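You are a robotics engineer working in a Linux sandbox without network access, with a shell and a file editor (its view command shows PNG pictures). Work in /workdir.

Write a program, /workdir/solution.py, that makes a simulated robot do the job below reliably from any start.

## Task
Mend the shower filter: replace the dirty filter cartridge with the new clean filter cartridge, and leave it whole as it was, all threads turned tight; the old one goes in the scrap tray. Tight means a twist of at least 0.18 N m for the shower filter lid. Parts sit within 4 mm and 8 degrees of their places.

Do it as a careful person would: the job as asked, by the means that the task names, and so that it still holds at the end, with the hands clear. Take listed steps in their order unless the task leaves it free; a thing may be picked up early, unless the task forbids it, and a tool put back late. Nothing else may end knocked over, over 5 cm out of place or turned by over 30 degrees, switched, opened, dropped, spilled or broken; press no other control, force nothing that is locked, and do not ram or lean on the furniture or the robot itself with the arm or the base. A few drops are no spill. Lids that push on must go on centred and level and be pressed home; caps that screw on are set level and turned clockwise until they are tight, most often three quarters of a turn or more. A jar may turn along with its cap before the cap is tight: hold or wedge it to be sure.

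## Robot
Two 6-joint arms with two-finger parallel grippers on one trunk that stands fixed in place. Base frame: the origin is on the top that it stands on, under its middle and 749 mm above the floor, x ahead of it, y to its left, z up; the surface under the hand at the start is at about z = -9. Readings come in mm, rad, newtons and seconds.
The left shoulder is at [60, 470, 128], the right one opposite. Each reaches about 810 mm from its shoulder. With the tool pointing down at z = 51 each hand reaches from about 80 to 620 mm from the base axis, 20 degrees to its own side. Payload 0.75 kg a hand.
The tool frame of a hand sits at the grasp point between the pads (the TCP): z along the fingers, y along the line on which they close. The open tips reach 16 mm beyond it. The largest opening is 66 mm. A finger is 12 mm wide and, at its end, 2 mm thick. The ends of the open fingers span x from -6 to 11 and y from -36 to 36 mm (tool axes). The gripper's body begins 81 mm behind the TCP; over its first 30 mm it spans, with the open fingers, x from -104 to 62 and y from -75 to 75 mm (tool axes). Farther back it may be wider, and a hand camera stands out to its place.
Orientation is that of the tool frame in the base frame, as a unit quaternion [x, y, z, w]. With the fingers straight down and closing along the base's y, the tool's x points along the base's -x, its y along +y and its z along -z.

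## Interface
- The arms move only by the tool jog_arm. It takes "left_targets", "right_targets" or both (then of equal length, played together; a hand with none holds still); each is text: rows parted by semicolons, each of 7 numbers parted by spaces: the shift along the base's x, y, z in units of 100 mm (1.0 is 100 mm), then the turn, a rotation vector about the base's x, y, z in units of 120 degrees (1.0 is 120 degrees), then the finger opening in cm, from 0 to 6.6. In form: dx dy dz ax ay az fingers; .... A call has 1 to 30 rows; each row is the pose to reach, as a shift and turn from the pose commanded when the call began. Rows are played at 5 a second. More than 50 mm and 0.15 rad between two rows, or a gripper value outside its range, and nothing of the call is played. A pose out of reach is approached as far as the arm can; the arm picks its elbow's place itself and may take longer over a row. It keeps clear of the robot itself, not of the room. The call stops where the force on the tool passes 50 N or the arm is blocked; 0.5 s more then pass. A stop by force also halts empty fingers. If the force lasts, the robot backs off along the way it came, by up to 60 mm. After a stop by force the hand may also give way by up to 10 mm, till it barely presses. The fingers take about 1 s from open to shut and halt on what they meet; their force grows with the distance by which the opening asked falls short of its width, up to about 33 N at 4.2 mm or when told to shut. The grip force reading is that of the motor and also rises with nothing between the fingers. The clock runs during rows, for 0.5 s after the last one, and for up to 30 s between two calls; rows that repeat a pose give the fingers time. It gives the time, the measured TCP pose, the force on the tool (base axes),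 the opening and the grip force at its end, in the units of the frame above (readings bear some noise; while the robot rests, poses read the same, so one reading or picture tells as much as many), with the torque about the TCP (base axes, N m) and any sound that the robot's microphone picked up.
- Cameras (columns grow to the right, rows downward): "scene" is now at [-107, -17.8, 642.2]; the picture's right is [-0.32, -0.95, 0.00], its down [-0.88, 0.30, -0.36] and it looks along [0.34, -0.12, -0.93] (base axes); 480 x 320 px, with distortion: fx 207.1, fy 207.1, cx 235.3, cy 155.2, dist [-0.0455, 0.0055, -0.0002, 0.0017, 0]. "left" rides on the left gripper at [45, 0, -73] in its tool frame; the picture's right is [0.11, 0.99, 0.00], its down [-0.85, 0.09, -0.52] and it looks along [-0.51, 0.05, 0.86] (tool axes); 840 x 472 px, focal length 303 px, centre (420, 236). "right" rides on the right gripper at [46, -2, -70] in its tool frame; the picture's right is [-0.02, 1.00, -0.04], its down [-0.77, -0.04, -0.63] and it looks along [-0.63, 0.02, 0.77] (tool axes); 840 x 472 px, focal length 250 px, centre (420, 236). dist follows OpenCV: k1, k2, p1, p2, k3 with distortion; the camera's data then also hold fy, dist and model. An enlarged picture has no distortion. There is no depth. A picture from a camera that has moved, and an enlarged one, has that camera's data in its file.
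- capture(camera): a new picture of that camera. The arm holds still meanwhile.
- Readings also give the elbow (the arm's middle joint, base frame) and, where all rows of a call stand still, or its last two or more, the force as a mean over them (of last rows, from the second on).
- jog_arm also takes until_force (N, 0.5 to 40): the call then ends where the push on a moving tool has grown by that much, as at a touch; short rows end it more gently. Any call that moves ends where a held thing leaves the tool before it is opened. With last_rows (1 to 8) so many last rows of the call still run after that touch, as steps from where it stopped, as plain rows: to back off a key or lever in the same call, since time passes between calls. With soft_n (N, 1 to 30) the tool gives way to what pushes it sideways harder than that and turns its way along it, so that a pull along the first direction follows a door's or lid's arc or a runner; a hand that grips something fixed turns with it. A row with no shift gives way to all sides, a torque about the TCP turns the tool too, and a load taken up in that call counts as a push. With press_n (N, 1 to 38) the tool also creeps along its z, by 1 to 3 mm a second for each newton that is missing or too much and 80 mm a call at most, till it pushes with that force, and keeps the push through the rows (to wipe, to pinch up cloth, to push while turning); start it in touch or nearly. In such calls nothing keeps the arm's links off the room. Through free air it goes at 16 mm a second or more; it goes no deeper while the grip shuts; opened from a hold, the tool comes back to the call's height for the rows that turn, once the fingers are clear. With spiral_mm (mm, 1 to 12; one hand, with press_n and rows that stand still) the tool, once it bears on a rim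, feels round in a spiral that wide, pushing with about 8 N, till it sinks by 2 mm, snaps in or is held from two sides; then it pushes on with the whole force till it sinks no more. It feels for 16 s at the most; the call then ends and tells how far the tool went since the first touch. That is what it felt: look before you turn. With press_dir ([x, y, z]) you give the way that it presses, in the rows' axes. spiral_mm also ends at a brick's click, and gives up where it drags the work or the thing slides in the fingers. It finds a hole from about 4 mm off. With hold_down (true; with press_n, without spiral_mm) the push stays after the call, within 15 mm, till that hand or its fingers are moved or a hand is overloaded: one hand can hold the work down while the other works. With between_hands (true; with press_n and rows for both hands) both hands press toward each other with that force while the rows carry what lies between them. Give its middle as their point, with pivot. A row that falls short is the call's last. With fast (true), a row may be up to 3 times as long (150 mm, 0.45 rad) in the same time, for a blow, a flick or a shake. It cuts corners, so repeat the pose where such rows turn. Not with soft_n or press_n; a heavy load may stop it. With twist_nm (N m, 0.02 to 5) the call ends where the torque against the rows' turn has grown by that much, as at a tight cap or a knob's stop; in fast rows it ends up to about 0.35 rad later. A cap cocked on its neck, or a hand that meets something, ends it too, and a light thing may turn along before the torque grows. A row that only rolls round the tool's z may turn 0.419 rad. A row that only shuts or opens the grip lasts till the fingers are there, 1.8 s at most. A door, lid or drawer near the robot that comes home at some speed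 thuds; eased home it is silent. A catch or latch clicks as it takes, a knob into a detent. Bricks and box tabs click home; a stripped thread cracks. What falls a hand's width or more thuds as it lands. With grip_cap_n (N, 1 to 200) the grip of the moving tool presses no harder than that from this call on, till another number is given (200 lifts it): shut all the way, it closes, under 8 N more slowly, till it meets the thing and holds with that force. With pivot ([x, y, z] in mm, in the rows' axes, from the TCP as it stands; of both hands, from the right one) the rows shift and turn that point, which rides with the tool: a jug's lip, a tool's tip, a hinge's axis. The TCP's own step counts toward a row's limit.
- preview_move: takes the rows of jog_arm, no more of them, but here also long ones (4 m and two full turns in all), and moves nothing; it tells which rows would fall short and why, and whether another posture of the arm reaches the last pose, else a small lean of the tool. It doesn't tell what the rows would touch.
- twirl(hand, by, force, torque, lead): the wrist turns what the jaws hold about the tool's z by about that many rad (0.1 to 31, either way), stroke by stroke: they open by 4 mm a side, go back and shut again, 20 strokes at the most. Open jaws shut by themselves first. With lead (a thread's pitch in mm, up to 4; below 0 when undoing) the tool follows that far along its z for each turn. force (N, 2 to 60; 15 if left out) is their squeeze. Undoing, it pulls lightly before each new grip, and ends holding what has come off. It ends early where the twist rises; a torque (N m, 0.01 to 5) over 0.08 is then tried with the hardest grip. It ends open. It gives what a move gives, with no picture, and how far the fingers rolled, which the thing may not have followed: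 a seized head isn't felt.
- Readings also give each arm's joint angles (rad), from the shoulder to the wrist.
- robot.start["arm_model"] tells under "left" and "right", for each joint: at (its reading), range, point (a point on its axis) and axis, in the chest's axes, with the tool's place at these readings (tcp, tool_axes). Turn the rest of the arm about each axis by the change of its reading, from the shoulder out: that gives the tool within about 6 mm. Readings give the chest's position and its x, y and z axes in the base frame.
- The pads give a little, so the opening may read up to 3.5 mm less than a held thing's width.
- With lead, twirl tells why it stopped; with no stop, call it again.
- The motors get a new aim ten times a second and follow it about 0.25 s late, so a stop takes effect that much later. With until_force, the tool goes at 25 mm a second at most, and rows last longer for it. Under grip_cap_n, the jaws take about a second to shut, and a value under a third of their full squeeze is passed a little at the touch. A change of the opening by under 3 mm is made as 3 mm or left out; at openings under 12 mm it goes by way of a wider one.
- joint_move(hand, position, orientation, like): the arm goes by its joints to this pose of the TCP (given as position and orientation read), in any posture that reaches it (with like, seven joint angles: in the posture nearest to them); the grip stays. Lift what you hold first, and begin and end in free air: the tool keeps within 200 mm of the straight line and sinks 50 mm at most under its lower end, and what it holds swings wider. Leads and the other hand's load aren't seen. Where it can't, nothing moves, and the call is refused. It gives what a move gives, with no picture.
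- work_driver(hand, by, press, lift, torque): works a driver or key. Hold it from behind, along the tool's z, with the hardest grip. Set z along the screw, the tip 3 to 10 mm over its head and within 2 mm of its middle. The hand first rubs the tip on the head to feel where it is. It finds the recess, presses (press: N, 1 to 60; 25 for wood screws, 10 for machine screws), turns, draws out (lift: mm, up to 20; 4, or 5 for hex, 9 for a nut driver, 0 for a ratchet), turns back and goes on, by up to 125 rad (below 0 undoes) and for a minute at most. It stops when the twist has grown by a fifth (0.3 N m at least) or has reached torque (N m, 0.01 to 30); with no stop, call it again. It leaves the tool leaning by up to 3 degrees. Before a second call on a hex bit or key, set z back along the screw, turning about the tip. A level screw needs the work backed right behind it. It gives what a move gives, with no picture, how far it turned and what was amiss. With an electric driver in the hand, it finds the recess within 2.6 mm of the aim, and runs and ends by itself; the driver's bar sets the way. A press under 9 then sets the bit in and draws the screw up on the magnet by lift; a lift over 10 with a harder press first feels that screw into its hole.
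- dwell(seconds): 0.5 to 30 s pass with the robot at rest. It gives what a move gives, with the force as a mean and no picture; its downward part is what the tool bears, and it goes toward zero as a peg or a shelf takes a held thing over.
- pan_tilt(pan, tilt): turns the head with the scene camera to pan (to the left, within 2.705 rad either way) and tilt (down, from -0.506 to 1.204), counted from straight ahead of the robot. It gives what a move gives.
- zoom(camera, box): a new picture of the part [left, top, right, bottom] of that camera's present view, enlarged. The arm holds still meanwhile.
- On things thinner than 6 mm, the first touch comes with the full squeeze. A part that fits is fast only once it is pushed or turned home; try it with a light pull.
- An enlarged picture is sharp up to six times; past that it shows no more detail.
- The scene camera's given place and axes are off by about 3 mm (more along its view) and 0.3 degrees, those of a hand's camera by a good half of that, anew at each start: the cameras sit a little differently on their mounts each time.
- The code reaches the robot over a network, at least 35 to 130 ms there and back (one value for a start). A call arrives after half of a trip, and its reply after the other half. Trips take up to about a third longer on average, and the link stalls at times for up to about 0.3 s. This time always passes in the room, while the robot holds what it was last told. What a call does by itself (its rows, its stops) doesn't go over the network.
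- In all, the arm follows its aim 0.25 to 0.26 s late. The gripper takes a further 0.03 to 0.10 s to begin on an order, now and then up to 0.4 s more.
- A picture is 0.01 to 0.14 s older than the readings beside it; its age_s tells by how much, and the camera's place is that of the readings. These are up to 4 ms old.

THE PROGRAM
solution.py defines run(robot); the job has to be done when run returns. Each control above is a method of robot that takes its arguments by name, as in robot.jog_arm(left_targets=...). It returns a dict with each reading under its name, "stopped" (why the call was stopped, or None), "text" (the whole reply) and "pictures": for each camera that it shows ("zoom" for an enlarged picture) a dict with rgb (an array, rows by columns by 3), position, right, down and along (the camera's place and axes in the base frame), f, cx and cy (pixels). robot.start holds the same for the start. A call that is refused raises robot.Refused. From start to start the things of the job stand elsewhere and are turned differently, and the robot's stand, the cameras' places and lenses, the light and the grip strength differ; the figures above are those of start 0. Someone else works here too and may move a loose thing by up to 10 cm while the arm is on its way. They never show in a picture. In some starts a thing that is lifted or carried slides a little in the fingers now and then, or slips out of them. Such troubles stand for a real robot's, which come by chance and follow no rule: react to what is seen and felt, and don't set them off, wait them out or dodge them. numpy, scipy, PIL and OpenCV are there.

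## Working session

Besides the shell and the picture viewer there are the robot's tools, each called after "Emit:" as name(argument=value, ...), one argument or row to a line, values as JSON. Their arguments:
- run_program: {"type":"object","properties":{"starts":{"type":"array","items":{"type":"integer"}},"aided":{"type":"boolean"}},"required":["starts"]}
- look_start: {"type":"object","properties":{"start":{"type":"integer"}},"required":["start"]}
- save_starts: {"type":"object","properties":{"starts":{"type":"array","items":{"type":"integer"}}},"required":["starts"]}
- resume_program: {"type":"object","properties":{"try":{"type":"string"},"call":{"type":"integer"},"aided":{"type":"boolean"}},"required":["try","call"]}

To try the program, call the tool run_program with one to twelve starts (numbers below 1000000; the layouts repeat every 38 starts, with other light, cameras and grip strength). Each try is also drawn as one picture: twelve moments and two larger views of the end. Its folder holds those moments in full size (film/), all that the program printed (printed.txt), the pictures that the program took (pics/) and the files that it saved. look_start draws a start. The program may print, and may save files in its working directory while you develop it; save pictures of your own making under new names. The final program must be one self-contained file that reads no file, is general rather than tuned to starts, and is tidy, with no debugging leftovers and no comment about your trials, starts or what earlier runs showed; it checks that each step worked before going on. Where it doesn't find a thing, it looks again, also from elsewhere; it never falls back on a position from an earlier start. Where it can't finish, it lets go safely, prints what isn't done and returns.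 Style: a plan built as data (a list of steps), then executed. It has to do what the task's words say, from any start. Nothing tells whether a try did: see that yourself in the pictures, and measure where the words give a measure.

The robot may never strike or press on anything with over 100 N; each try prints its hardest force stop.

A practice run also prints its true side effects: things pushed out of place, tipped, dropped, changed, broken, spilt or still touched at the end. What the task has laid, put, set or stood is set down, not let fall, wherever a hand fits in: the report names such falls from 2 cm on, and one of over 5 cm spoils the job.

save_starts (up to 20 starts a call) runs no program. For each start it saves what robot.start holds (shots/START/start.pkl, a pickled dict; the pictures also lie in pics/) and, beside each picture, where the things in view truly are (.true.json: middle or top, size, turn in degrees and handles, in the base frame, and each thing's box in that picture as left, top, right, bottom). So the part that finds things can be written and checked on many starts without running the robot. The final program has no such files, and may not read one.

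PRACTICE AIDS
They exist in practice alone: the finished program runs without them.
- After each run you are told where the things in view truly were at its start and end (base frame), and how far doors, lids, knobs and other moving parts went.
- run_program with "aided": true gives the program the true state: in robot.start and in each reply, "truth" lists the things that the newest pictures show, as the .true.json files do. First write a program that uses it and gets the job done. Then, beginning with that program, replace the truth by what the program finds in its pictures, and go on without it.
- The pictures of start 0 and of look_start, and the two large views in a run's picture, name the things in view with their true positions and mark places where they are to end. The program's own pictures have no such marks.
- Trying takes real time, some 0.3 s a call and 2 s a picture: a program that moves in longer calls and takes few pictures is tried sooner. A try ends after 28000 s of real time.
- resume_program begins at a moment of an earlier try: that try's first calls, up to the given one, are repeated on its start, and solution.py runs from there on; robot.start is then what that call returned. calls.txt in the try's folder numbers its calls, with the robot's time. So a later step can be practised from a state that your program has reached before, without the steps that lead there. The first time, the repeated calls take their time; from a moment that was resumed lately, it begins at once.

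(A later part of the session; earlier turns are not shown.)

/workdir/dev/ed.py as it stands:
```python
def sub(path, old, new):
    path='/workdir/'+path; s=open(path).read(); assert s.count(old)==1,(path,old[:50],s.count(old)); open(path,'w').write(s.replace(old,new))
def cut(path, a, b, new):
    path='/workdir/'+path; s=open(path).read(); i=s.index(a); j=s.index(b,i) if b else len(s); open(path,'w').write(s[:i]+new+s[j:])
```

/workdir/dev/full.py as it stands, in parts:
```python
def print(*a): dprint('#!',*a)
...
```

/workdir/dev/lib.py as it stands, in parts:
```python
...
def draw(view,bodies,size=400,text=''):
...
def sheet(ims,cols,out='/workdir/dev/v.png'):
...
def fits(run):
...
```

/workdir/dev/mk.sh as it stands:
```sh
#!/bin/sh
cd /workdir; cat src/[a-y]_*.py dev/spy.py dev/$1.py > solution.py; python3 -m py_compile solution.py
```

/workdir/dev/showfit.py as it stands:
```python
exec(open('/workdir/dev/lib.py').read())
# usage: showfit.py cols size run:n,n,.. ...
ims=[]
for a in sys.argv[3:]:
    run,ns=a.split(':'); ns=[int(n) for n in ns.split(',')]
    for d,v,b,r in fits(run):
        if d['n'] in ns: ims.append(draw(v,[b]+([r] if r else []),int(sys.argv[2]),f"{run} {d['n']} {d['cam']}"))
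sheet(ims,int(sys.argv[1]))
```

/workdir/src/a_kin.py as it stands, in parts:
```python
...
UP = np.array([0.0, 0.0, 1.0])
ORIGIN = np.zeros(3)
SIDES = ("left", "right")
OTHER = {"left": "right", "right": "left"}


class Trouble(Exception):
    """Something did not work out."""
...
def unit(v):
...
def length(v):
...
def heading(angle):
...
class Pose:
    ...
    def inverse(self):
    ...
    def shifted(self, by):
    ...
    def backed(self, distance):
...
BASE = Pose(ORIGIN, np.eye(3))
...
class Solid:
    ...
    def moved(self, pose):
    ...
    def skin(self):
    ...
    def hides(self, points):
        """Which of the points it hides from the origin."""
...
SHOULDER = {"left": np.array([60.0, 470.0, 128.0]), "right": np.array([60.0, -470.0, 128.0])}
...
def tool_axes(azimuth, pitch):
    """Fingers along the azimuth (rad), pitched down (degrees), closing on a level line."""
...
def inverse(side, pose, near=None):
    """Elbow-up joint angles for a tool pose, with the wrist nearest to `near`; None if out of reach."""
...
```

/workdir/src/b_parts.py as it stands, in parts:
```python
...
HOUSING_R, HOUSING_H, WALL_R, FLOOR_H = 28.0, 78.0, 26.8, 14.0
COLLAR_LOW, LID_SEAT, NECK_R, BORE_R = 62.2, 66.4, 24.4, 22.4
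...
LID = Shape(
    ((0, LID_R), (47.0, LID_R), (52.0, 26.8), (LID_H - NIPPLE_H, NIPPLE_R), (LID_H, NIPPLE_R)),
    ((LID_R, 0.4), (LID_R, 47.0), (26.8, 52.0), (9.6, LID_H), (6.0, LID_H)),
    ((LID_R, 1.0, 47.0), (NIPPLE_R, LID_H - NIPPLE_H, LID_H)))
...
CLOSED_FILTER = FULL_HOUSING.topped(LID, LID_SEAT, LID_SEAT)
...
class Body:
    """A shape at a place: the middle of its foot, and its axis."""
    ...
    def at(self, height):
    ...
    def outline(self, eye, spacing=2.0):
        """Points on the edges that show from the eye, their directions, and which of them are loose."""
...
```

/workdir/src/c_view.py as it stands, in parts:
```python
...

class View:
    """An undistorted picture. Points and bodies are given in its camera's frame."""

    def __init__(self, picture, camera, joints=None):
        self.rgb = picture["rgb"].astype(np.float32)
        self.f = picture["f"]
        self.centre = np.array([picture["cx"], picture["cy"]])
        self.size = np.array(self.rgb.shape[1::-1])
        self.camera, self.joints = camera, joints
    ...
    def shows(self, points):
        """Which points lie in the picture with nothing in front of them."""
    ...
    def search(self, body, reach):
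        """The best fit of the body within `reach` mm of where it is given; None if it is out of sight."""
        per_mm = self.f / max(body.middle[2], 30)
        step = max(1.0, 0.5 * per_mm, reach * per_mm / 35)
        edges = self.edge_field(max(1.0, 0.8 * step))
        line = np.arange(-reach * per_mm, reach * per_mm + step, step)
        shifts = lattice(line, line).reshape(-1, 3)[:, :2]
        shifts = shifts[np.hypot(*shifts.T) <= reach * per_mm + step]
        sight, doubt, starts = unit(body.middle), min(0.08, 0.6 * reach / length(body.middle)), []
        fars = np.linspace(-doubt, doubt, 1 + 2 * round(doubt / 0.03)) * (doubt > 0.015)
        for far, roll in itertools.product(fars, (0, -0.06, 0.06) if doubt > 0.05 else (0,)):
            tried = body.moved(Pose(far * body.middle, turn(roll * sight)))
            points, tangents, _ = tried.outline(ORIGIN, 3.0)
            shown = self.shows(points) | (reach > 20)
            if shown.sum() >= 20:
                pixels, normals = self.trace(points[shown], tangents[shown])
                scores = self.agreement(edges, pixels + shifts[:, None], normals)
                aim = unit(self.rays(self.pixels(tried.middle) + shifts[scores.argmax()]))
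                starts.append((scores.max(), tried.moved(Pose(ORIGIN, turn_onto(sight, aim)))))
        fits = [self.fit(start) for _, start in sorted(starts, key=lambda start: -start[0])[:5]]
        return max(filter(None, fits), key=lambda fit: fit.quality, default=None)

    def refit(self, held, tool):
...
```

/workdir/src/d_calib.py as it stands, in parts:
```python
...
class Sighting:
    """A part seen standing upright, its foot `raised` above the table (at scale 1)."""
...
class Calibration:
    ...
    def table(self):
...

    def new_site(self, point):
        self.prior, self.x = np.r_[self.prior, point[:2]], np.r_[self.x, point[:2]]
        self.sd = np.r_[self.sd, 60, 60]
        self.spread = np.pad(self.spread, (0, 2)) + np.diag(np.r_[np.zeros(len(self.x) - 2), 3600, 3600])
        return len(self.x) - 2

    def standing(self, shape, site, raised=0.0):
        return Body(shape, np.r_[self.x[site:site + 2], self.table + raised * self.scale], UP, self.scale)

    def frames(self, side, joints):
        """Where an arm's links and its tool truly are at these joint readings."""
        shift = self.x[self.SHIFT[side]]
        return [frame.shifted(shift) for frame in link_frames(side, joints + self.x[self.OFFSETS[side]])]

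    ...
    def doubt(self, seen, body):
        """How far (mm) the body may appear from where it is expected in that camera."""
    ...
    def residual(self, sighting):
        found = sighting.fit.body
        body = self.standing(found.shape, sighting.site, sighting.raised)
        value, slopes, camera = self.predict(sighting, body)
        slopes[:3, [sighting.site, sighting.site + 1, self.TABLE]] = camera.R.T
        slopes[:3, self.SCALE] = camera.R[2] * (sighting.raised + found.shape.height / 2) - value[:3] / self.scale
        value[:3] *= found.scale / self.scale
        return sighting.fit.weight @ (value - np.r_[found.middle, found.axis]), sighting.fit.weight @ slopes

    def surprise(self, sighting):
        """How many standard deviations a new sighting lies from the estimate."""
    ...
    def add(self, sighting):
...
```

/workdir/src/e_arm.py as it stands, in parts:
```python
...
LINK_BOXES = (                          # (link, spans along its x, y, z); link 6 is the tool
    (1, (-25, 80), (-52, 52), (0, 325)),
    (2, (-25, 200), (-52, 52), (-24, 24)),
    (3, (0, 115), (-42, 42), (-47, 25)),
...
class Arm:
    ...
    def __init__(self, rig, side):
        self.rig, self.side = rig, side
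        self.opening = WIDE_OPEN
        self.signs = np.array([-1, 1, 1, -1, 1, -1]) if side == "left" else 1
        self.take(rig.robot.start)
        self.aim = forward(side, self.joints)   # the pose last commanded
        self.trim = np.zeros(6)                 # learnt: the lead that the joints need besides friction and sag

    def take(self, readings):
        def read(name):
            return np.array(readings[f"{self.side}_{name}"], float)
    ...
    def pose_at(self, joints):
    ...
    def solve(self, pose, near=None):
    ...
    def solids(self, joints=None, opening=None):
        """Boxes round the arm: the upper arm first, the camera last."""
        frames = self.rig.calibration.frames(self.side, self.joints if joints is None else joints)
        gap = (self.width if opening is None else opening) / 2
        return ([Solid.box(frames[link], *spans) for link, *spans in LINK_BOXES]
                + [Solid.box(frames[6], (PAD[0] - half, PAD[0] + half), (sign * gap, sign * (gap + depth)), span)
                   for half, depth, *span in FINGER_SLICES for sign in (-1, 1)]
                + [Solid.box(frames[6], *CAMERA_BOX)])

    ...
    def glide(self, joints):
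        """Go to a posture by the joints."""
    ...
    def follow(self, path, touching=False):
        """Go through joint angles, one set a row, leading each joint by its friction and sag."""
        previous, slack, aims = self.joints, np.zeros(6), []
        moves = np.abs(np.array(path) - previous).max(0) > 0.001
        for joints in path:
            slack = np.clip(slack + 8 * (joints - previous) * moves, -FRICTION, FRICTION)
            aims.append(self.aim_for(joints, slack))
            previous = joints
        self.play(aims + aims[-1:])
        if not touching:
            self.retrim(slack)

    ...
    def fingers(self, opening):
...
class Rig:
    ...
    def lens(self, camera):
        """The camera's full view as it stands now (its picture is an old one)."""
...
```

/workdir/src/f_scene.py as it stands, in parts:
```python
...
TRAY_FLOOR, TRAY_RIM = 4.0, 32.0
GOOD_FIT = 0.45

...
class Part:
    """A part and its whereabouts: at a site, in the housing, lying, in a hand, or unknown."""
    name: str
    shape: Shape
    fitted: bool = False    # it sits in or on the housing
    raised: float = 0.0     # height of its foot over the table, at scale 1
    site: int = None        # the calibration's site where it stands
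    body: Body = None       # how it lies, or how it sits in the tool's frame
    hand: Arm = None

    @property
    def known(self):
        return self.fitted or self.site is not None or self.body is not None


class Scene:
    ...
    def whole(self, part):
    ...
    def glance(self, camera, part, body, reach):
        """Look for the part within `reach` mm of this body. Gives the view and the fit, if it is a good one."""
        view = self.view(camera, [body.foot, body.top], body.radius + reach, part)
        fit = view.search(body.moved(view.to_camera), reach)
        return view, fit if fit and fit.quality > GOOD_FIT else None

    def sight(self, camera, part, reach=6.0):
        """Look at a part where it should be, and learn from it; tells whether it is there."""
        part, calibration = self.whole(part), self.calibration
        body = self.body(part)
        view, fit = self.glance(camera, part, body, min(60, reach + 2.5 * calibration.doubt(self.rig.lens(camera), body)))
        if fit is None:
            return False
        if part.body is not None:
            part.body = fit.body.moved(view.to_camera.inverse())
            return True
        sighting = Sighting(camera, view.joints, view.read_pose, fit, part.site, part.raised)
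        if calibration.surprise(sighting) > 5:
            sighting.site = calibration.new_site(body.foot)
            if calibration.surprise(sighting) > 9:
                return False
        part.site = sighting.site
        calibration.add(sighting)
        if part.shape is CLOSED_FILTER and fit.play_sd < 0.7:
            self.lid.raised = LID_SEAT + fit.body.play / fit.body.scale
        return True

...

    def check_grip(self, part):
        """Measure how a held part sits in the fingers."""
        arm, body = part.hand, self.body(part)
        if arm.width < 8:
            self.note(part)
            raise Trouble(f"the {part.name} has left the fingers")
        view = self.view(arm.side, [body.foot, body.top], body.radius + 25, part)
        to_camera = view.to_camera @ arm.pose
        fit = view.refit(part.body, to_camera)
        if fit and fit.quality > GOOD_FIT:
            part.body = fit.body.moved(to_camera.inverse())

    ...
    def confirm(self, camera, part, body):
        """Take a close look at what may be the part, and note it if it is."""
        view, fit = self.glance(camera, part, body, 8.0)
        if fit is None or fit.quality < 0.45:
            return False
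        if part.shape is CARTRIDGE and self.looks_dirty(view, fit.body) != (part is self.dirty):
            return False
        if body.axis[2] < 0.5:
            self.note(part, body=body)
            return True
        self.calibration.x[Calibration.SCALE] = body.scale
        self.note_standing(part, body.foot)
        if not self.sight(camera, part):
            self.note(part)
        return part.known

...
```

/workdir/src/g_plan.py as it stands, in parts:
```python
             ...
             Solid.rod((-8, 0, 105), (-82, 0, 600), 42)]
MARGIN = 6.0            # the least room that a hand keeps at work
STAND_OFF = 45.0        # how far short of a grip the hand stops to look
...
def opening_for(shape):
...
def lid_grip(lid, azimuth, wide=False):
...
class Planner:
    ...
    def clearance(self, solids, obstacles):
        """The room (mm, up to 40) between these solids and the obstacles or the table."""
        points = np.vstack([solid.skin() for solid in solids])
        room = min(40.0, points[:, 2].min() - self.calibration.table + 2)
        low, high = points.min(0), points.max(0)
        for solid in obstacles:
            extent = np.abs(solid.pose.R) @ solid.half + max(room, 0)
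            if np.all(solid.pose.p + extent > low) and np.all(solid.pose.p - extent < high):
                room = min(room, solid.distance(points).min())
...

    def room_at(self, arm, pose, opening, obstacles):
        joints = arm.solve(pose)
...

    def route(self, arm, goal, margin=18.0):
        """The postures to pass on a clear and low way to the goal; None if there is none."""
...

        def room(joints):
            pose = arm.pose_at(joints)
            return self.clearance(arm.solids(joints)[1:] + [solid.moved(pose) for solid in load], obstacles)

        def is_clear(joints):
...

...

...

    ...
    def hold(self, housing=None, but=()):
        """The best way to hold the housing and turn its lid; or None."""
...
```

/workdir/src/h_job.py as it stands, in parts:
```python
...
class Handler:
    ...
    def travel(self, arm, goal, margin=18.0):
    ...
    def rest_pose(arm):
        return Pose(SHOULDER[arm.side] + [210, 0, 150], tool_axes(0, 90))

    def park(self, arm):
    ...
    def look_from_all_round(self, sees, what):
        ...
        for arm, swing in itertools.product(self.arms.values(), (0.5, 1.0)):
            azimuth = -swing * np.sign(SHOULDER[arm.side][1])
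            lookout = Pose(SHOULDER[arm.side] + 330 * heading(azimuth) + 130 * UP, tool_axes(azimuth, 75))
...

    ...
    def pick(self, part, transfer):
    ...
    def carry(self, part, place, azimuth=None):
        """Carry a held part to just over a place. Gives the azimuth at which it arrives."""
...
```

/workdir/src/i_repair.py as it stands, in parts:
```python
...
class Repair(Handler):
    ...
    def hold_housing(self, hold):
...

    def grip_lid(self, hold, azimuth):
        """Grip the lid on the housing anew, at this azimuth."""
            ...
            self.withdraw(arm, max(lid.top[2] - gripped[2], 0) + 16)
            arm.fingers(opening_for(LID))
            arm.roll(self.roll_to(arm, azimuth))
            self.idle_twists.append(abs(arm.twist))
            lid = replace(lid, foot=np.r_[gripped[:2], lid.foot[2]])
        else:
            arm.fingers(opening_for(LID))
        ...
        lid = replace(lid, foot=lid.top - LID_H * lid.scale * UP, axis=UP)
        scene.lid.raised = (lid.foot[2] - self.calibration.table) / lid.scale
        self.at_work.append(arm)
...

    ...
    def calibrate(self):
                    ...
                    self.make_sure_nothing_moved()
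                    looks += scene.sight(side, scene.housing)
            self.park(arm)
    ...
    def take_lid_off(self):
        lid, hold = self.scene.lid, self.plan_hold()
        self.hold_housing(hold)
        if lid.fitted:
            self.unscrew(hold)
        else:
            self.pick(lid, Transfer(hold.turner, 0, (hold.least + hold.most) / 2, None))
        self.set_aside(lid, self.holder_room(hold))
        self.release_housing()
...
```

```bash
cd /workdir && cat > /tmp/e1.py <<'E'
exec(open('/workdir/dev/ed.py').read())
sub('src/e_arm.py','''    (1, (-25, 80), (-52, 52), (0, 325)),
''','''    (1, (-25, 80), (-52, 52), (0, 220)),
    (1, (-25, 80), (-52, 52), (220, 325)),
''')
sub('src/e_arm.py','"""Boxes round the arm: the upper arm first, the camera last."""','"""Boxes round the arm: its root first, the camera last."""')
sub('src/e_arm.py','''besides friction and sag

    def take''','''besides friction and sag
        self.blocked_at = []                    # postures in which it has met something on its way

    def take''')
sub('src/g_plan.py','''MARGIN = 6.0 ''','''BAY = np.array([[0, 1, 0, 588], [0.339, 0.941, 0, 606], [-0.339, 0.941, 0, 594], [0.981, 0.196, 0, 562],
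                [-0.912, 0, -0.410, 30]])   # planes over (x, |y|, z) that the arms stay within, for the walls' sake
MARGIN = 6.0 ''')
sub('src/g_plan.py','''        """The room (mm, up to 40) between these solids and the obstacles or the table."""
        points = np.vstack([solid.skin() for solid in solids])
        room = min(40.0, points[:, 2].min() - self.calibration.table + 2)
''','''        """The room (mm, up to 40) between these solids and the obstacles, the table or the bay's bounds."""
        points = np.vstack([solid.skin() for solid in solids])
        folded = np.c_[points[:, 0], np.abs(points[:, 1]), points[:, 2]]
        room = min(40.0, points[:, 2].min() - self.calibration.table + 2, (BAY[:, 3] - folded @ BAY[:, :3].T).min())
''')
cut('src/g_plan.py','    def room_at(','    def route(','''    def room_in(self, arm, joints, opening, obstacles, load=()):
        """The room that the arm has in this posture, with a load that is given in the tool's frame."""
        solids = arm.solids(joints, opening)[1:] + [solid.moved(arm.pose_at(joints)) for solid in load]
        return min([self.clearance(solids, obstacles), *(100 * length((joints - met)[:3]) - 5 for met in arm.blocked_at)])

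    def room_at(self, arm, pose, opening, obstacles):
        joints = arm.solve(pose)
        return -math.inf if joints is None else self.room_in(arm, joints, opening, obstacles)

''')
sub('src/g_plan.py','''            pose = arm.pose_at(joints)
            return self.clearance(arm.solids(joints)[1:] + [solid.moved(pose) for solid in load], obstacles)
''','''            return self.room_in(arm, joints, arm.width, obstacles, load)
''')
sub('src/h_job.py','''        for joints in path:
            arm.glide(joints)
''','''        try:
            for joints in path:
                arm.glide(joints)
        except Trouble:
            arm.blocked_at.append(arm.joints)
            raise
''')
sub('src/h_job.py','''        return Pose(SHOULDER[arm.side] + [210, 0, 150], tool_axes(0, 90))
''','''        azimuth = 0.3 * INWARD[arm.side]
        return Pose(SHOULDER[arm.side] + 250 * heading(azimuth) + 190 * UP, tool_axes(azimuth, 90))
''')
sub('src/h_job.py','azimuth = -swing * np.sign(SHOULDER[arm.side][1])','azimuth = swing * INWARD[arm.side]')
sub('src/a_kin.py','''OTHER = {"left": "right", "right": "left"}
''','''OTHER = {"left": "right", "right": "left"}
INWARD = {"left": -1, "right": 1}   # the way that an arm swings toward the middle
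''')
# fresh sites
cut('src/f_scene.py','    def sight(','    def check_grip(','''    def sight(self, camera, part, reach=6.0, unmoved=False):
        """Look at a part near where it should be, and learn from it; tells whether it is there.
        A part known to be unmoved ties this sighting to the one before, which calibrates the more."""
        part, calibration = self.whole(part), self.calibration
        body = self.body(part)
        view, fit = self.glance(camera, part, body, min(60, reach + 2.5 * calibration.doubt(self.rig.lens(camera), body)))
        if fit is None:
            return False
        if part.body is not None:
            part.body = fit.body.moved(view.to_camera.inverse())
            return True
        sighting = Sighting(camera, view.joints, view.read_pose, fit, part.site, part.raised)
        if not unmoved or calibration.surprise(sighting) > 5:
            sighting.site = calibration.new_site(body.foot)
            if calibration.surprise(sighting) > 9:
                return False
        part.site = sighting.site
        calibration.add(sighting)
        if part.shape is CLOSED_FILTER and fit.play_sd < 0.7:
            self.lid.raised = LID_SEAT + fit.body.play / fit.body.scale
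        return True

    def expect(self, camera, part):
        if not (self.sight(camera, part) or self.sight(camera, part, 20.0)):
            raise Trouble(f"the {part.name} is not where it was")

''')
sub('src/i_repair.py','looks += scene.sight(side, scene.housing)','looks += scene.sight(side, scene.housing, unmoved=True)')
sub('src/i_repair.py','''        self.hold_housing(hold)
        self.pick(lid, transfer)
        rim = scene.body(scene.housing).at(HOUSING_H)
        self.carry(lid, rim, hold.most)
        for offset in [ORIGIN] + [1.8 * heading(angle) for angle in range(6)]:
''','''        self.hold_housing(hold)
        rim = self.look_down_on_housing(arm, hold.most).at(HOUSING_H)
        self.pick(lid, transfer)
        self.carry(lid, rim, hold.most)
        for offset in [ORIGIN] + [radius * heading(angle) for radius in (1.8, 3.5) for angle in range(6)]:
''')
sub('src/i_repair.py','''            arm.fingers(opening_for(LID))
            self.travel(arm, lid_grip(lid, azimuth).backed(STAND_OFF))
            scene.expect(arm.side, scene.lid)
            lid = scene.body(scene.lid)
''','''            self.look_down_on_housing(arm, azimuth)
            lid = scene.body(scene.lid)
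''')
sub('src/i_repair.py','''    def grip_lid(self''','''    def look_down_on_housing(self, arm, azimuth):
        """Where the housing stands, as this arm finds it from the posture in which it turns the lid."""
        scene = self.scene
        closed = replace(scene.body(scene.housing), shape=CLOSED_FILTER)
        arm.fingers(opening_for(LID))
        self.travel(arm, lid_grip(closed, azimuth).backed(STAND_OFF))
        scene.expect(arm.side, scene.housing)
        return scene.body(scene.housing)

    def grip_lid(self''')
sub('dev/showfit.py','for d,v,b,r in fits(run):\n','for d in fits(run):\n        v,b,r=d["v"],d["b"],d["r"]\n')
E
python3 /tmp/e1.py && dev/mk.sh full && python3 dev/pl1.py; grep -n -B3 -A12 '^  32 ' runs/032_start4/out.txt | cut -c1-150 | head -30; head -22 runs/032_start4/out.txt | cut -c1-170
```

```text
0 s0.94 [ 200. -145.] none | w/o clean: left az-77 sw-0 range 5.4 | at [ 222. -174.] left az-76 sw1 range 5.4 old r15 new r0 1.3s
1 s1.07 [200.  39.] right az92 sw17 range 5.4 old r0 new l0 0.2s
2 s1.04 [113. 176.] none | w/o clean: right az111 sw26 range 5.4 | at [150. 204.] right az134 sw49 range 5.4 old l30 new l15 2.0s
3 s0.98 [ 257. -142.] left az-72 sw-0 range 5.4 old r30 new r0 0.2s
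4 s1.01 [  94. -129.] left az-147 sw-60 range 5.4 old l30 new r15 0.2s
5 s0.93 [90. 54.] none | w/o clean: none | at [132.  42.] left az-89 sw-3 range 4.2 old l0 new r0 1.6s
6 s1.05 [106. -87.] left az-145 sw-60 range 3.3 old l15 new r30 0.2s
7 s0.99 [ 97. -77.] left az-163 sw-77 range 3.0 old l15 new l0 0.2s
8 s0.94 [ 199. -115.] left az-85 sw-9 range 5.4 old l15 new r0 0.2s
9 s0.98 [111.   0.] left az-153 sw-69 range 3.6 old r0 new l0 0.3s
10 s0.98 [ 211. -149.] left az-111 sw-34 range 5.4 old r0 new r0 0.2s
11 s1.01 [162.  78.] right az157 sw77 range 5.4 old r15 new l0 0.1s
12 s1.03 [132. 137.] right az109 sw26 range 5.4 old l30 new l0 0.2s
13 s1.07 [ 212. -108.] left az-75 sw-0 range 5.4 old r15 new r0 0.2s
14 s1.00 [109. 112.] right az128 sw43 range 5.4 old r15 new l15 0.2s
15 s1.07 [189. 134.] right az104 sw26 range 5.4 old l15 new r30 0.2s
16 s1.02 [157. -68.] left az-106 sw-26 range 5.4 old l15 new r0 0.2s
17 s0.94 [164.  42.] left az-85 sw-9 range 5.4 old r0 new l0 0.4s
18 s0.99 [  8. 162.] right az155 sw60 range 5.4 old l15 new l30 0.2s
19 s0.97 [  9. 100.] none | w/o clean: none | at [ 42. 132.] right az152 sw57 range 2.4 old l15 new l0 0.8s
20 s0.99 [112. 130.] right az119 sw34 range 5.4 old l30 new l15 0.2s
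21 s1.07 [209.   3.] right az73 sw-0 range 5.4 old r15 new l0 0.4s
22 s0.96 [ 121. -156.] left az-110 sw-26 range 5.4 old r30 new r30 0.2s
25 s1.00 [ 117. -181.] none | w/o clean: left az-111 sw-26 range 5.4 | at [ 222. -246.] left az-103 sw-18 range 5.4 old r30 new r15 8.2s
27 s0.93 [84. 72.] none | w/o clean: none | at [96. 60.] left az-111 sw-24 range 4.2 old l15 new r0 0.6s
28 s0.96 [42. 98.] none | w/o clean: none | at [ 60. 132.] right az159 sw67 range 2.7 old l30 new l0 1.0s
29 s1.03 [113. 106.] right az128 sw43 range 5.4 old r15 new l15 0.2s
31 s1.05 [111.  95.] right az145 sw60 range 5.4 old l15 new l0 0.2s
34 s1.00 [ 64. 187.] none | w/o clean: right az133 sw43 range 5.4 | at [ 60. 204.] right az116 sw26 range 5.4 old l45 new l15 0.5s
36 s0.97 [126.  -4.] right az116 sw34 range 3.9 old l0 new r0 0.3s
38- sight left filter True q0.72 pl0.3~0.3 su[3.3] err [16.2  6.2  1.2]
39-  30 join hand=left position=[153.5 -15.8 141.8]
40-  31 zoom camera=scene
41:  32 zoom camera=scene
42- sight scene filter False q0.29 pl-0.4~1.3 su[] err [16.2  6.2  1.2]
43-  33 zoom camera=scene
44-  34 zoom camera=scene
45-  35 zoom camera=scene
46- sight scene filter True q0.74 pl2.1~0.6 su[2.1] err [-5.8  4.2  1.1]
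47-# find scene filter True err [-5.8  4.2  1.1]
48-# review MOVED
49-#! While trying to calibrate both arms on the filter: something has been moved.
50-  36 join hand=left position=[117.8  16.  155.2]
51-  37 join hand=left position=[207.4 111.5 247.7]
52-  38 join hand=left position=[234.  240.2 283.8]
53-  39 join hand=left position=[203.1 362.2 290.9]
##  survey 0 0.0
  1 join hand=left position=[269.6 471.8 282.9]
  2 join hand=right position=[ 268.6 -471.2  282.8]
  3 pan_ pan=0.0 tilt=1.2
  4 capt camera=scene
  5 zoom camera=scene | dirty 94,-129,57 y-60 t0
  6 zoom camera=scene
  7 zoom camera=scene
  8 zoom camera=scene
  9 zoom camera=scene
# find scene filter False
  10 join hand=left position=[220.7 400.9 295. ]
  11 join hand=left position=[191.7 246.8 266.1]
  12 join hand=left position=[241.2 189.3 265. ]
  13 zoom camera=left
  14 zoom camera=left
  15 zoom camera=left
 sight left filter True q0.84 pl0.0~1.5 su[1.3] err [-8.5  5.3 -0.1]
# find left filter True err [-8.5  5.3 -0.1]
  16 join hand=left position=[205.1 225.6 269.4]
  17 join hand=left position=[205.1 372.3 285.4]
  18 join hand=left position=[262.8 472.5 281.7]
```

```bash
cd /workdir && sed -n 22,38p runs/032_start4/out.txt | grep -v '^  ' ; grep '# table' runs/032_start4/out.txt; rm -f dev/v.png; python3 dev/showfit.py 5 300 032_start4:7,8,9,15,32,35 032_start9:57,81,82,111
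```

```text
 sight scene clean cartridge True q0.84 pl0.0~1.5 su[2.8] err [-1.6  2.5 -0.3]
# find scene clean cartridge True err [-1.6  2.5 -0.3]
##  calibrate 22 22.1
 review ok
 sight left filter True q0.72 pl0.3~0.3 su[3.3] err [16.2  6.2  1.2]
# table -5.6~2.9 scale 0.995 l [-1.5  0.2  0.1  1.2 -3.3 -3.1]~[0.6 0.3 0.3 0.2 0.2 0.3] r [-0.4  0.2  0.3  2.1  1.1 -1.3]~[0.9 0.2 0.2 0.  0.2 0.4]
# table -4.9~2.2 scale 0.997 l [-1.4  0.5 -0.3  1.  -3.  -2.9]~[0.6 0.1 0.1 0.1 0.1 0.2] r [-0.7 -0.   0.3  2.1  1.1 -1.2]~[0.3 0.1 0.2 0.  0.2 0.4]
```

View /workdir/dev/v.png

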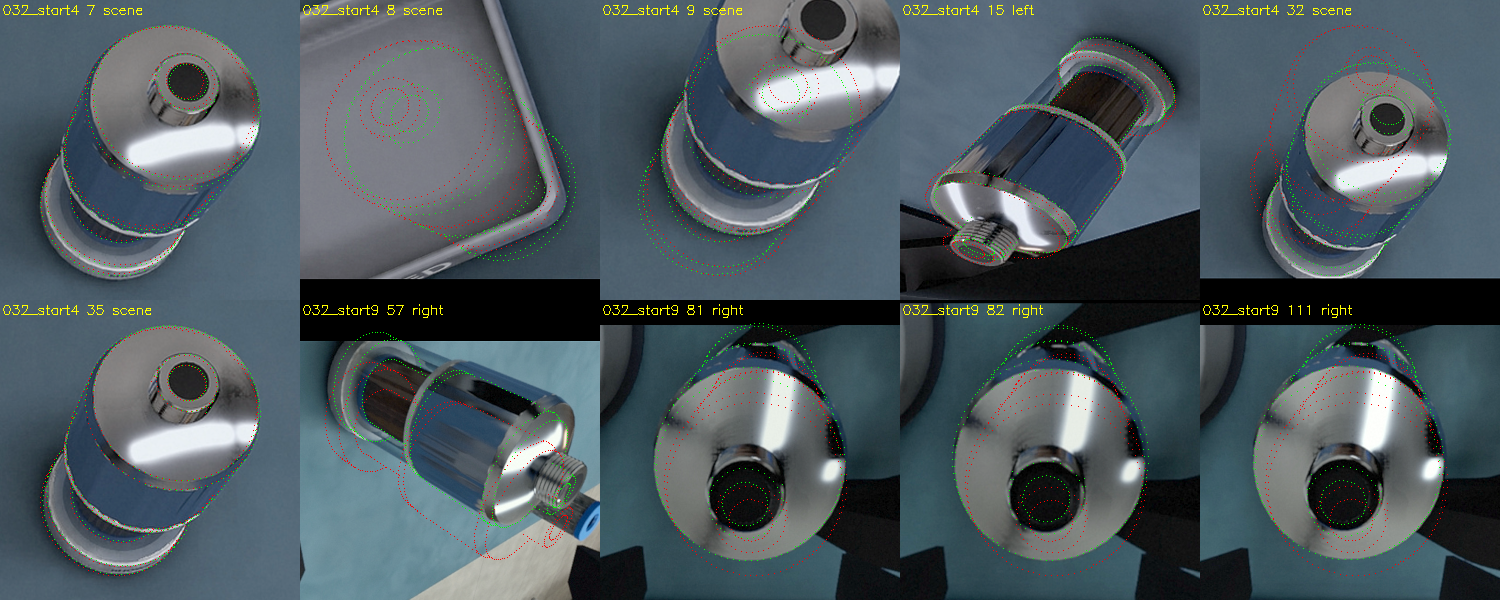

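```bash
cd /workdir && awk '/^  113 /{exit} {print}' runs/032_start9/out.txt | grep -v -e 'review ok' -e ' join ' -e ' zoom ' -e ' capt '| cut -c1-190 | head -70; grep '# table' runs/032_start9/out.txt; python3 - <<'E'
exec(open('/workdir/dev/lib.py').read())
for d in fits('032_start4'):
    if d['n']==7:
        print(d['b'].scale,d['T']['clean']['size'] if 'clean' in d['T'] else '')
        for s in (.92,.97,1,1.03,1.08):
            f=d['v'].search(replace(d['b'],scale=s),8); print(s,f.quality,f.body.play)
        P=f.body.outline(ORIGIN)[0]; print(d['v'].shows(P).mean(),[ (i,b.hides(P).mean()) for i,b in enumerate(d['v'].blockers) if b.hides(P).any()])
        break
E
```

```text
##  survey 0 0.0
  3 pan_ pan=0.0 tilt=1.2
 sight scene filter True q0.72 pl1.4~0.8 su[2.4] err [ 0.8 -0.2 -3.7]
# find scene filter True err [ 0.8 -0.2 -3.7]
 sight scene clean cartridge True q0.80 pl0.0~1.5 su[1.4] err [-0.3  1.5 -3.6]
# find scene clean cartridge True err [-0.3  1.5 -3.6]
##  calibrate 12 4.7
 sight left filter True q0.63 pl-0.3~0.3 su[1.6] err [ 0.3  0.6 -4.8]
 sight left filter True q0.57 pl-0.6~0.2 su[2.5] err [ 0.5  0.2 -4.2]
 sight left filter True q0.58 pl1.3~0.9 su[1.5] err [ 0.9 -0.1 -5.3]
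 sight left filter True q0.56 pl-0.2~0.2 su[2.4] err [ 0.1  0.1 -3.4]
 sight left filter True q0.49 pl-0.1~0.2 su[4.1] err [-0.2  0.  -2.7]
 sight right filter True q0.65 pl-0.2~0.4 su[2.6] err [ 0.9 -1.5 -3. ]
 sight right filter True q0.63 pl0.1~0.2 su[5.4, 4.6] err [-6.7  1.2 -2.9]
 sight right filter True q0.59 pl1.0~0.3 su[2.6] err [-3.2  2.6 -2.7]
 sight right filter True q0.51 pl0.2~0.2 su[2.2] err [-3.8  3.7 -2.8]
 sight right filter False q0.22 pl2.7~0.4 su[] err [-3.8  3.7 -2.8]
 sight right filter True q0.62 pl0.0~0.2 su[4.2] err [-3.   3.3 -4.5]
# table -5.5~3.0 scale 0.976 l [-0.5  0.7  0.3  4.1  0.8 -1.2]~[0.7 0.2 0.3 0.1 0.2 0.4] r [ 2.1  0.8  0.6 -2.9 -5.2  1.5]~[0.8 0.3 0.3 0.1 0.2 0.4]
##  take_lid_off 63 69.8
# hold left range 3.6
 sight left filter True q0.65 pl-0.8~0.2 su[5.7, 1.0] err [ 1.4 -0.7 -4.2]
  69 jog_ L n7 d(1.7 -7.0 -31.8) r0 > (165.0 12.8 72.0) q-2.40 F(-2 5 4) T-0.15 w65.9
 sight left filter True q0.75 pl-1.0~0.2 su[1.1] err [ 1.3 -0.6 -3.6]
  71 jog_ L n8 d(-37.1 -14.4 -12.8) r1 > (129.2 -4.0 61.0) q-2.42 F(2 0 3) T-0.19 w65.9
  72 jog_ L n3 d(0.0 0.0 0.0) r0 > (129.4 -4.2 60.7) q-2.42 F(2 -1 3) T-0.08 w49.0 | housi 111,1,37 y105 t0 | lid 111,1,98 y105 t0 | dirty 111,1,59 y105 t0
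  73 jog_ L n2 d(4.7 -2.5 -1.3) r1 > (129.5 -4.8 60.6) q-2.43 F(-2 5 7) T-0.05 w49.0 | housi 111,0,37 y105 t0 | dirty 111,0,59 y105 t0
 sight left filter True q0.71 pl-1.6~0.3 su[0.8] err [ 1.1 -0.6 -3.6]
  75 jog_ R n3 d(0.0 0.0 0.0) r0 > (258.1 -476.8 283.4) q-0.06 F(0 2 -5) T-0.08 w40.0 | lid 111,0,98 y105 t0
 sight right lid False q0.37 pl-1.3~1.2 su[] err [ 1.1 -0.6 -3.6]
 sight right lid False q0.42 pl-1.1~1.3 su[] err [ 1.1 -0.6 -3.6]
#! While trying to unscrew the lid and stand it aside: the lid is not where it was.
  83 jog_ L n2 d(-0.8 0.8 5.3) r1 > (129.8 -5.1 60.6) q-2.43 F(3 -4 -0) T-0.21 w49.0 | lid 112,0,98 y105 t0
  84 jog_ L n3 d(0.0 0.0 0.0) r0 > (129.5 -4.8 61.0) q-2.43 F(-2 3 2) T0.13 w65.9 | lid 111,0,98 y105 t0 | dirty 111,-1,59 y105 t0
  85 jog_ L n7 d(42.0 20.9 15.8) r1 > (169.3 15.9 68.3) q-2.41 F(-0 -0 -5) T0.16 w65.9
##  take_lid_off 92 105.1
# hold left range 3.6
 sight left filter True q0.69 pl-1.0~0.2 su[1.9] err [ 1.3 -1.1 -3.3]
  98 jog_ L n7 d(-3.7 -2.1 -33.5) r1 > (166.9 12.9 73.3) q-2.40 F(0 1 2) T-0.16 w65.9
  99 jog_ L n2 d(-2.0 1.9 -0.8) r1 > (164.6 14.2 70.8) q-2.40 F(-4 5 2) T0.19 w65.9
 sight left filter True q0.74 pl-0.9~0.2 su[0.7] err [ 1.3 -1.2 -3.3]
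  101 jog_ L n8 d(-34.9 -18.3 -10.9) r0 > (129.2 -3.8 60.8) q-2.43 F(2 -1 4) T-0.18 w65.9
  102 jog_ L n2 d(5.3 -3.4 10.1) r1 > (130.3 -5.5 61.6) q-2.42 F(-0 1 -4) T0.06 w65.9
  103 jog_ L n3 d(0.0 0.0 0.0) r0 > (130.3 -5.5 61.6) q-2.42 F(-0 -0 0) T0.01 w49.3 | housi 111,-1,37 y105 t0 | lid 111,-1,98 y105 t0
  104 jog_ L n2 d(-0.0 0.0 -10.1) r0 > (130.3 -5.6 61.6) q-2.42 F(-5 9 8) T0.12 w49.3 | housi 112,-1,37 y105 t0
 sight left filter True q0.70 pl-1.6~0.3 su[0.6] err [ 0.4 -0.8 -3.2]
 sight right lid False q0.38 pl-1.1~1.2 su[] err [ 0.4 -0.8 -3.2]
 sight right lid True q0.54 pl-1.2~1.3 su[6.9, 4.1] err [-4.8  6.  -3.2]
# table -5.5~3.0 scale 0.976 l [-0.5  0.7  0.3  4.1  0.8 -1.2]~[0.7 0.2 0.3 0.1 0.2 0.4] r [ 2.1  0.8  0.6 -2.9 -5.2  1.5]~[0.8 0.3 0.3 0.1 0.2 0.4]
# table -2.4~2.3 scale 0.972 l [-1.1  0.6  0.1  4.1  0.9 -1.2]~[0.3 0.2 0.2 0.1 0.1 0.3] r [ 2.3  1.  -0.1 -3.1 -4.9  2. ]~[0.7 0.2 0.3 0.1 0.2 0.5]
0.97 [37.0, 37.0, 96.0]
0.92 0.3931729135463559 0.6734967572375514
0.97 0.43310255690156185 3.167310107873554
1 0.7357431976432497 2.0248780371961415
1.03 0.5687696870160184 0.8622539364821701
1.08 0.32938347039038157 3.959676802876962
1.0 []
```

```bash
cd /workdir && cat > dev/zerr.py <<'E'
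exec(open('/workdir/dev/lib.py').read())
for run in sorted(glob.glob('/workdir/runs/'+sys.argv[1])):
    o=[]
    for d in fits(run.split('/')[-1]):
        if d['cam']!='scene' and d['n']>60 and d['r'] and not isinstance(d['reach'],tuple):
            v=d['v']; I=v.to_camera.inverse(); b,r=d['b'].moved(I),d['r'].moved(I)
            if abs(I.R[2,2])>.6: o.append('%s%s%.0f'%(d['cam'][0],d['name'][:2],(r.middle-b.middle)[2]))
    print(run.split('/')[-1],*o)
E
python3 dev/zerr.py '032*'; python3 - <<'E'
exec(open('/workdir/dev/lib.py').read())
ims=[]
for d in fits('032_start9'):
    if d['n'] in(81,112,114):
        v=d['v']; I=v.to_camera.inverse(); best=None
        for far in np.arange(-.15,.1,.03):
            f=v.search(d['b'].moved(BASE.shifted(far*d['b'].middle)),12)
            if f and (best is None or f.quality>best.quality): best=f
        print(d['n'],best.quality,best.body.moved(I).middle-d['b'].moved(I).middle,best.body.moved(I).top-d['b'].moved(I).top,np.degrees(best.body.moved(I).axis[:2]),best.body.play)
        ims.append(draw(v,[d['b'],best.body],450))
sheet(ims,3)
E
```

```text
032_start0 rCL-1 rCA-3 rCA-1 rCA2 rCL-0 rLI2 rLI2 rLI2 rLI0 rLI0 rLI1 rOP0 rOP-0 rCA-0 rCA1 rCA1 rEM1 rOP0 rLI1 rLI0 rLI-3 rLI-2 rLI-2 rLI0
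032_start10
032_start11 lCL1 lLI3 lLI1 lLI2 lLI1 lLI-0 lLI1 rOP1 lCA1 lCA0 lEM2 lOP0 lLI13 lLI-4 lLI0 lLI0 lLI-4 lLI-2 lLI-2 lLI-0
032_start12 lCL1 lLI3 lLI2 lLI2 lLI2 lLI2 lLI2 lCA0 lCA-0 lEM2 lOP1 lLI0 lLI0 lLI-2 lLI-2 lLI-2 lLI-2
032_start13 rCL2 rLI2 rLI2 rLI2 rLI2 rLI2 rLI0 rOP1 rOP0 rCA1 rCA1 rCA1 rEM1 rOP0 rLI-1 rLI-1 rLI1 rLI1 rLI1 rLI-0 rLI-1 rLI-1 rLI1 rLI1 rLI0 rLI-1 rLI-1 rLI-1 rLI-1 rLI-1 rLI-1 rLI0 rLI-0 rLI-0 rLI1 rLI1 rLI1 rLI0
032_start14 lCL2 lLI2 lLI2 lLI2 lLI0 lLI0 lLI2 rOP1 rOP0 rCA3 lCA1 lCA1 lEM2 lOP1 lLI0 lLI0 lLI-4 lLI-2 lLI-2 lLI0
032_start2 lCA-1 lCA-0 lCA0 lCL1 lLI2 lLI2 lLI2 lLI2 lLI1 lLI0 lCA0 lCA-0 lEM1 lOP-1 lLI0 lLI0 lLI-1 lLI-2 lLI-2 lLI-2 lLI0
032_start4 rCL-2 rCL-0 rCL1 rLI1 rLI2 rLI2 rLI1 rLI1 rLI0 rCA-1 rCA-1 rLI1 rLI-0 rLI-2 rLI-2 rLI-2 rLI-1
032_start5 lCL-0 lCL1 lLI1 lLI1 lLI2 lLI1 lLI1 lLI1 lLI1 lLI2 lOP1 lOP0 lCA3 rCA3 rCA1 rEM2 rOP-0 lLI1 lLI1 lLI-1 lLI-1 lLI-1 lLI-1 lLI-1 lLI-1 rCL-1 rCL-1 rCL-2
032_start6 rCL-0 rLI-1 rLI2 rLI1 rLI1 rLI1 rLI1 rLI0 rLI1 lOP2 lOP1 rCA2 rCA1 rEM2 rOP-1 rLI-0 rLI0 rLI-3 rLI-1 rLI-1 rLI-1 rLI-1 rLI-0
032_start7 rCL1 rLI1 rLI1 rLI1 rLI1 rLI1 rLI-1 rLI-0 rLI-0 rLI0 lOP1 lOP0 lCA2 lCA0 lCA-1 lEM1 lOP1 rLI-0 rLI-0 rLI-2 rLI-1 rLI-1 rLI-1 rLI-1 rLI-1
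032_start9 rCL3 rCL7 rCL3 rCL6 rLI6 rLI1 rLI1 rLI1 rLI1 rLI1 rLI0 rLI4 rOP4 rOP2 rCA2 lCA-0 lCA-0 lEM0 lOP-0 rLI2 rLI1 rLI-1 rLI-1 rLI-1 rLI-1 rLI-1 rLI-0
81 0.49691918024698095 [-5.35  7.69  6.92] [-3.79  8.19  7.04] [1.37 0.43] -1.4395228350203508
112 0.4909769215570975 [-5.73  7.93  6.41] [-4.2   8.03  6.7 ] [1.35 0.09] -1.3393791875661873
114 0.6050209781022748 [0.4  0.45 5.88] [0.77 0.88 5.87] [0.63 0.73] 0.0
```

View /workdir/dev/v.png

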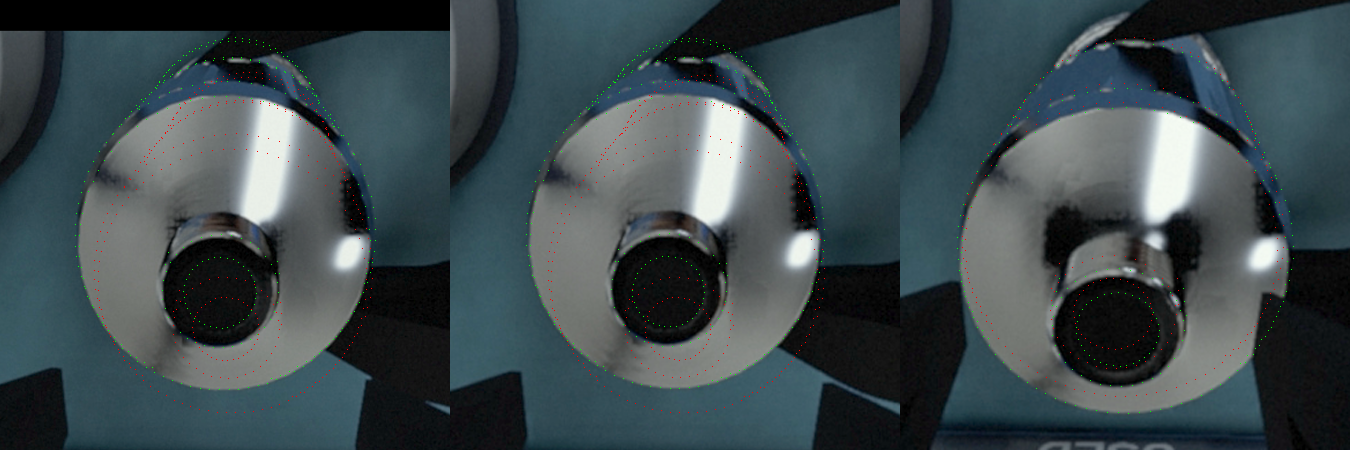

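```bash
cd /workdir && python3 - <<'E'
import glob,re,collections,numpy as np
Q=collections.defaultdict(list)
for f in glob.glob('runs/03[12]*/out.txt'):
    for l in open(f):
        m=re.search(r' q(\d\.\d\d)',l)
        if m and l.startswith((' sight',' regrip',' grip')):
            w=l.split(); k=(w[0],'scene' if w[1]=='scene' else '',w[2] if w[0]=='sight' else w[1] if w[0]=='grip' else '')
            Q[k].append(float(m.group(1)))
for k,v in Q.items(): print(k,len(v),sorted(v)[:8],np.median(v))
E
cat > dev/falseq.py <<'E'
exec(open('/workdir/dev/lib.py').read())
rng=np.random.default_rng(0); Q=collections.defaultdict(list)
for run in sorted(glob.glob('/workdir/runs/032*')):
    for d in fits(run.split('/')[-1]):
        if d['n']>60 and d['r'] and not isinstance(d['reach'],tuple) and rng.random()<.4:
            v=d['v']; sh=v.to_camera.R@heading(rng.uniform(0,7))*rng.uniform(35,90)
            f=v.search(d['b'].moved(BASE.shifted(sh)),22)
            if f and length(f.body.middle-d['r'].middle)>8: Q[d['name']].append(round(f.quality,2))
for k,v in Q.items(): print(k,len(v),sorted(v)[-8:],np.median(v))
E
python3 dev/falseq.py
```

```text
('sight', 'scene', 'filter') 34 [0.29, 0.63, 0.67, 0.7, 0.7, 0.71, 0.71, 0.72] 0.74
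('sight', 'scene', 'clean') 16 [0.67, 0.71, 0.71, 0.73, 0.75, 0.77, 0.78, 0.79] 0.79
('sight', '', 'filter') 330 [0.22, 0.49, 0.5, 0.51, 0.51, 0.53, 0.53, 0.54] 0.68
('sight', '', 'lid') 83 [0.06, 0.07, 0.37, 0.38, 0.42, 0.49, 0.54, 0.54] 0.65
('regrip', '', '') 139 [0.55, 0.55, 0.55, 0.55, 0.55, 0.56, 0.56, 0.57] 0.68
('grip', '', 'lid') 177 [0.48, 0.49, 0.5, 0.5, 0.51, 0.51, 0.52, 0.52] 0.6
('sight', '', 'dirty') 42 [0.64, 0.65, 0.66, 0.66, 0.67, 0.67, 0.68, 0.69] 0.72
('grip', '', 'dirty') 42 [0.59, 0.61, 0.61, 0.62, 0.63, 0.63, 0.64, 0.64] 0.695
('sight', '', 'clean') 34 [0.61, 0.71, 0.72, 0.74, 0.74, 0.75, 0.75, 0.75] 0.78
('grip', '', 'clean') 48 [0.53, 0.56, 0.62, 0.66, 0.67, 0.68, 0.68, 0.69] 0.76
('sight', 'scene', 'lid') 2 [0.05, 0.63] 0.34
('grip', '', 'filter') 6 [0.57, 0.59, 0.59, 0.61, 0.72, 0.74] 0.6
CARTRIDGE 11 [0.11, 0.14, 0.15, 0.16, 0.17, 0.2, 0.25, 0.26] 0.15
LID 63 [0.19, 0.2, 0.22, 0.25, 0.25, 0.26, 0.27, 0.29] 0.13
OPEN_FILTER 38 [0.3, 0.31, 0.31, 0.35, 0.36, 0.36, 0.37, 0.42] 0.24
CLOSED_FILTER 31 [0.27, 0.28, 0.29, 0.29, 0.33, 0.33, 0.35, 0.39] 0.17
EMPTY_HOUSING 3 [0.03, 0.06, 0.08] 0.06
```

```bash
cd /workdir && cat > /tmp/e2.py <<'E'
exec(open('/workdir/dev/ed.py').read())
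sub('src/c_view.py','''unit(body.middle), min(0.08, 0.6 * reach / length(body.middle)), []
        fars = np.linspace(-doubt, doubt, 1 + 2 * round(doubt / 0.03)) * (doubt > 0.015)
''','''unit(body.middle), float(np.clip(0.6 * reach / length(body.middle), 0.025, 0.08)), []
        fars = np.linspace(-doubt, doubt, 1 + 2 * round(doubt / 0.03))
''')
sub('src/c_view.py','''        fits = [self.fit(start) for _, start in sorted(starts, key=lambda start: -start[0])[:5]]
        return max(filter(None, fits), key=lambda fit: fit.quality, default=None)
''','''        return best_fit(self.fit(start) for _, start in sorted(starts, key=lambda start: -start[0])[:5])
''')
sub('src/c_view.py','''class View:''','''def best_fit(fits):
    return max(filter(None, fits), key=lambda fit: fit.quality, default=None)


class View:''')
sub('src/f_scene.py','GOOD_FIT = 0.45','GOOD_FIT, SURE_FIT = 0.38, 0.58')
sub('src/f_scene.py','''        view = self.view(camera, [body.foot, body.top], body.radius + reach, part)
        fit = view.search(body.moved(view.to_camera), reach)
''','''        view = self.view(camera, [body.foot, body.top], body.radius + reach + 6, part)
        fit = view.search(body.moved(view.to_camera), reach)
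        if fit and fit.quality < SURE_FIT:
            fit = best_fit([fit, view.search(fit.body, 4), view.search(body.moved(view.to_camera), reach + 14)])
''')
sub('src/f_scene.py','"""Look for the part within `reach` mm of this body.','"""Look for the part some `reach` mm around this body.')
sub('src/f_scene.py','def sight(self, camera, part, reach=6.0, unmoved=False):','def sight(self, camera, part, unmoved=False):')
sub('src/f_scene.py','min(60, reach + 2.5 * calibration','min(60, 8 + 2.5 * calibration')
sub('src/f_scene.py','if not (self.sight(camera, part) or self.sight(camera, part, 20.0)):','if not self.sight(camera, part):')
sub('src/f_scene.py','if fit is None or fit.quality < 0.45:','if fit is None or fit.quality < (GOOD_FIT + SURE_FIT) / 2:')
# sites with a height error
cut('src/d_calib.py','    def new_site(','    def frames(','''    def new_site(self, point):
        """A site is an x, a y and the error that heights have there."""
        site, sd = [*point[:2], 0], np.array([60, 60, 2.0])
        self.spread = np.pad(self.spread, (0, 3)) + np.diag(np.r_[0 * self.x, sd ** 2])
        self.prior, self.x, self.sd = np.r_[self.prior, site], np.r_[self.x, site], np.r_[self.sd, sd]
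        return slice(len(self.x) - 3, len(self.x))

    def standing(self, shape, site, raised=0.0):
        return Body(shape, self.x[site] + (self.table + raised * self.scale) * UP, UP, self.scale)

''')
sub('src/d_calib.py','''        slopes[:3, [sighting.site, sighting.site + 1, self.TABLE]] = camera.R.T
''','''        slopes[:3, sighting.site], slopes[:3, self.TABLE] = camera.R.T, camera.R[2]
''')
sub('src/d_calib.py','    site: int\n','    site: slice\n')
sub('src/f_scene.py','    site: int = None        #','    site: slice = None      #')
sub('src/i_repair.py','scene.lid.raised = (lid.foot[2] - self.calibration.table) / lid.scale','scene.lid.raised = (lid.foot - scene.body(scene.housing).foot)[2] / lid.scale')
E
python3 /tmp/e2.py && dev/mk.sh full && grep -n "site" src/*.py | grep -v "^src/d_" | cut -c1-160
```

```text
src/f_scene.py:31:    """A part and its whereabouts: at a site, in the housing, lying, in a hand, or unknown."""
src/f_scene.py:36:    site: slice = None      # the calibration's site where it stands
src/f_scene.py:42:        return self.fitted or self.site is not None or self.body is not None
src/f_scene.py:62:        body = self.calibration.standing(part.shape, self.whole(part).site, part.raised)
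src/f_scene.py:70:    def note(self, part, fitted=False, raised=0.0, site=None, body=None, hand=None):
src/f_scene.py:72:        part.fitted, part.raised, part.site, part.body, part.hand = fitted, raised, site, body, hand
src/f_scene.py:77:        self.note(part, raised=TRAY_FLOOR * self.in_tray(foot), site=self.calibration.new_site(foot))
src/f_scene.py:130:        sighting = Sighting(camera, view.joints, view.read_pose, fit, part.site, part.raised)
src/f_scene.py:132:            sighting.site = calibration.new_site(body.foot)
src/f_scene.py:135:        part.site = sighting.site
src/f_scene.py:237:        if part is not self.housing and self.housing.site is not None and self.find_in_housing(camera, part):
src/i_repair.py:15:        self.home = None        # the site where the filter stood before it was moved for room
src/i_repair.py:37:        self.home = self.home or scene.housing.site
```

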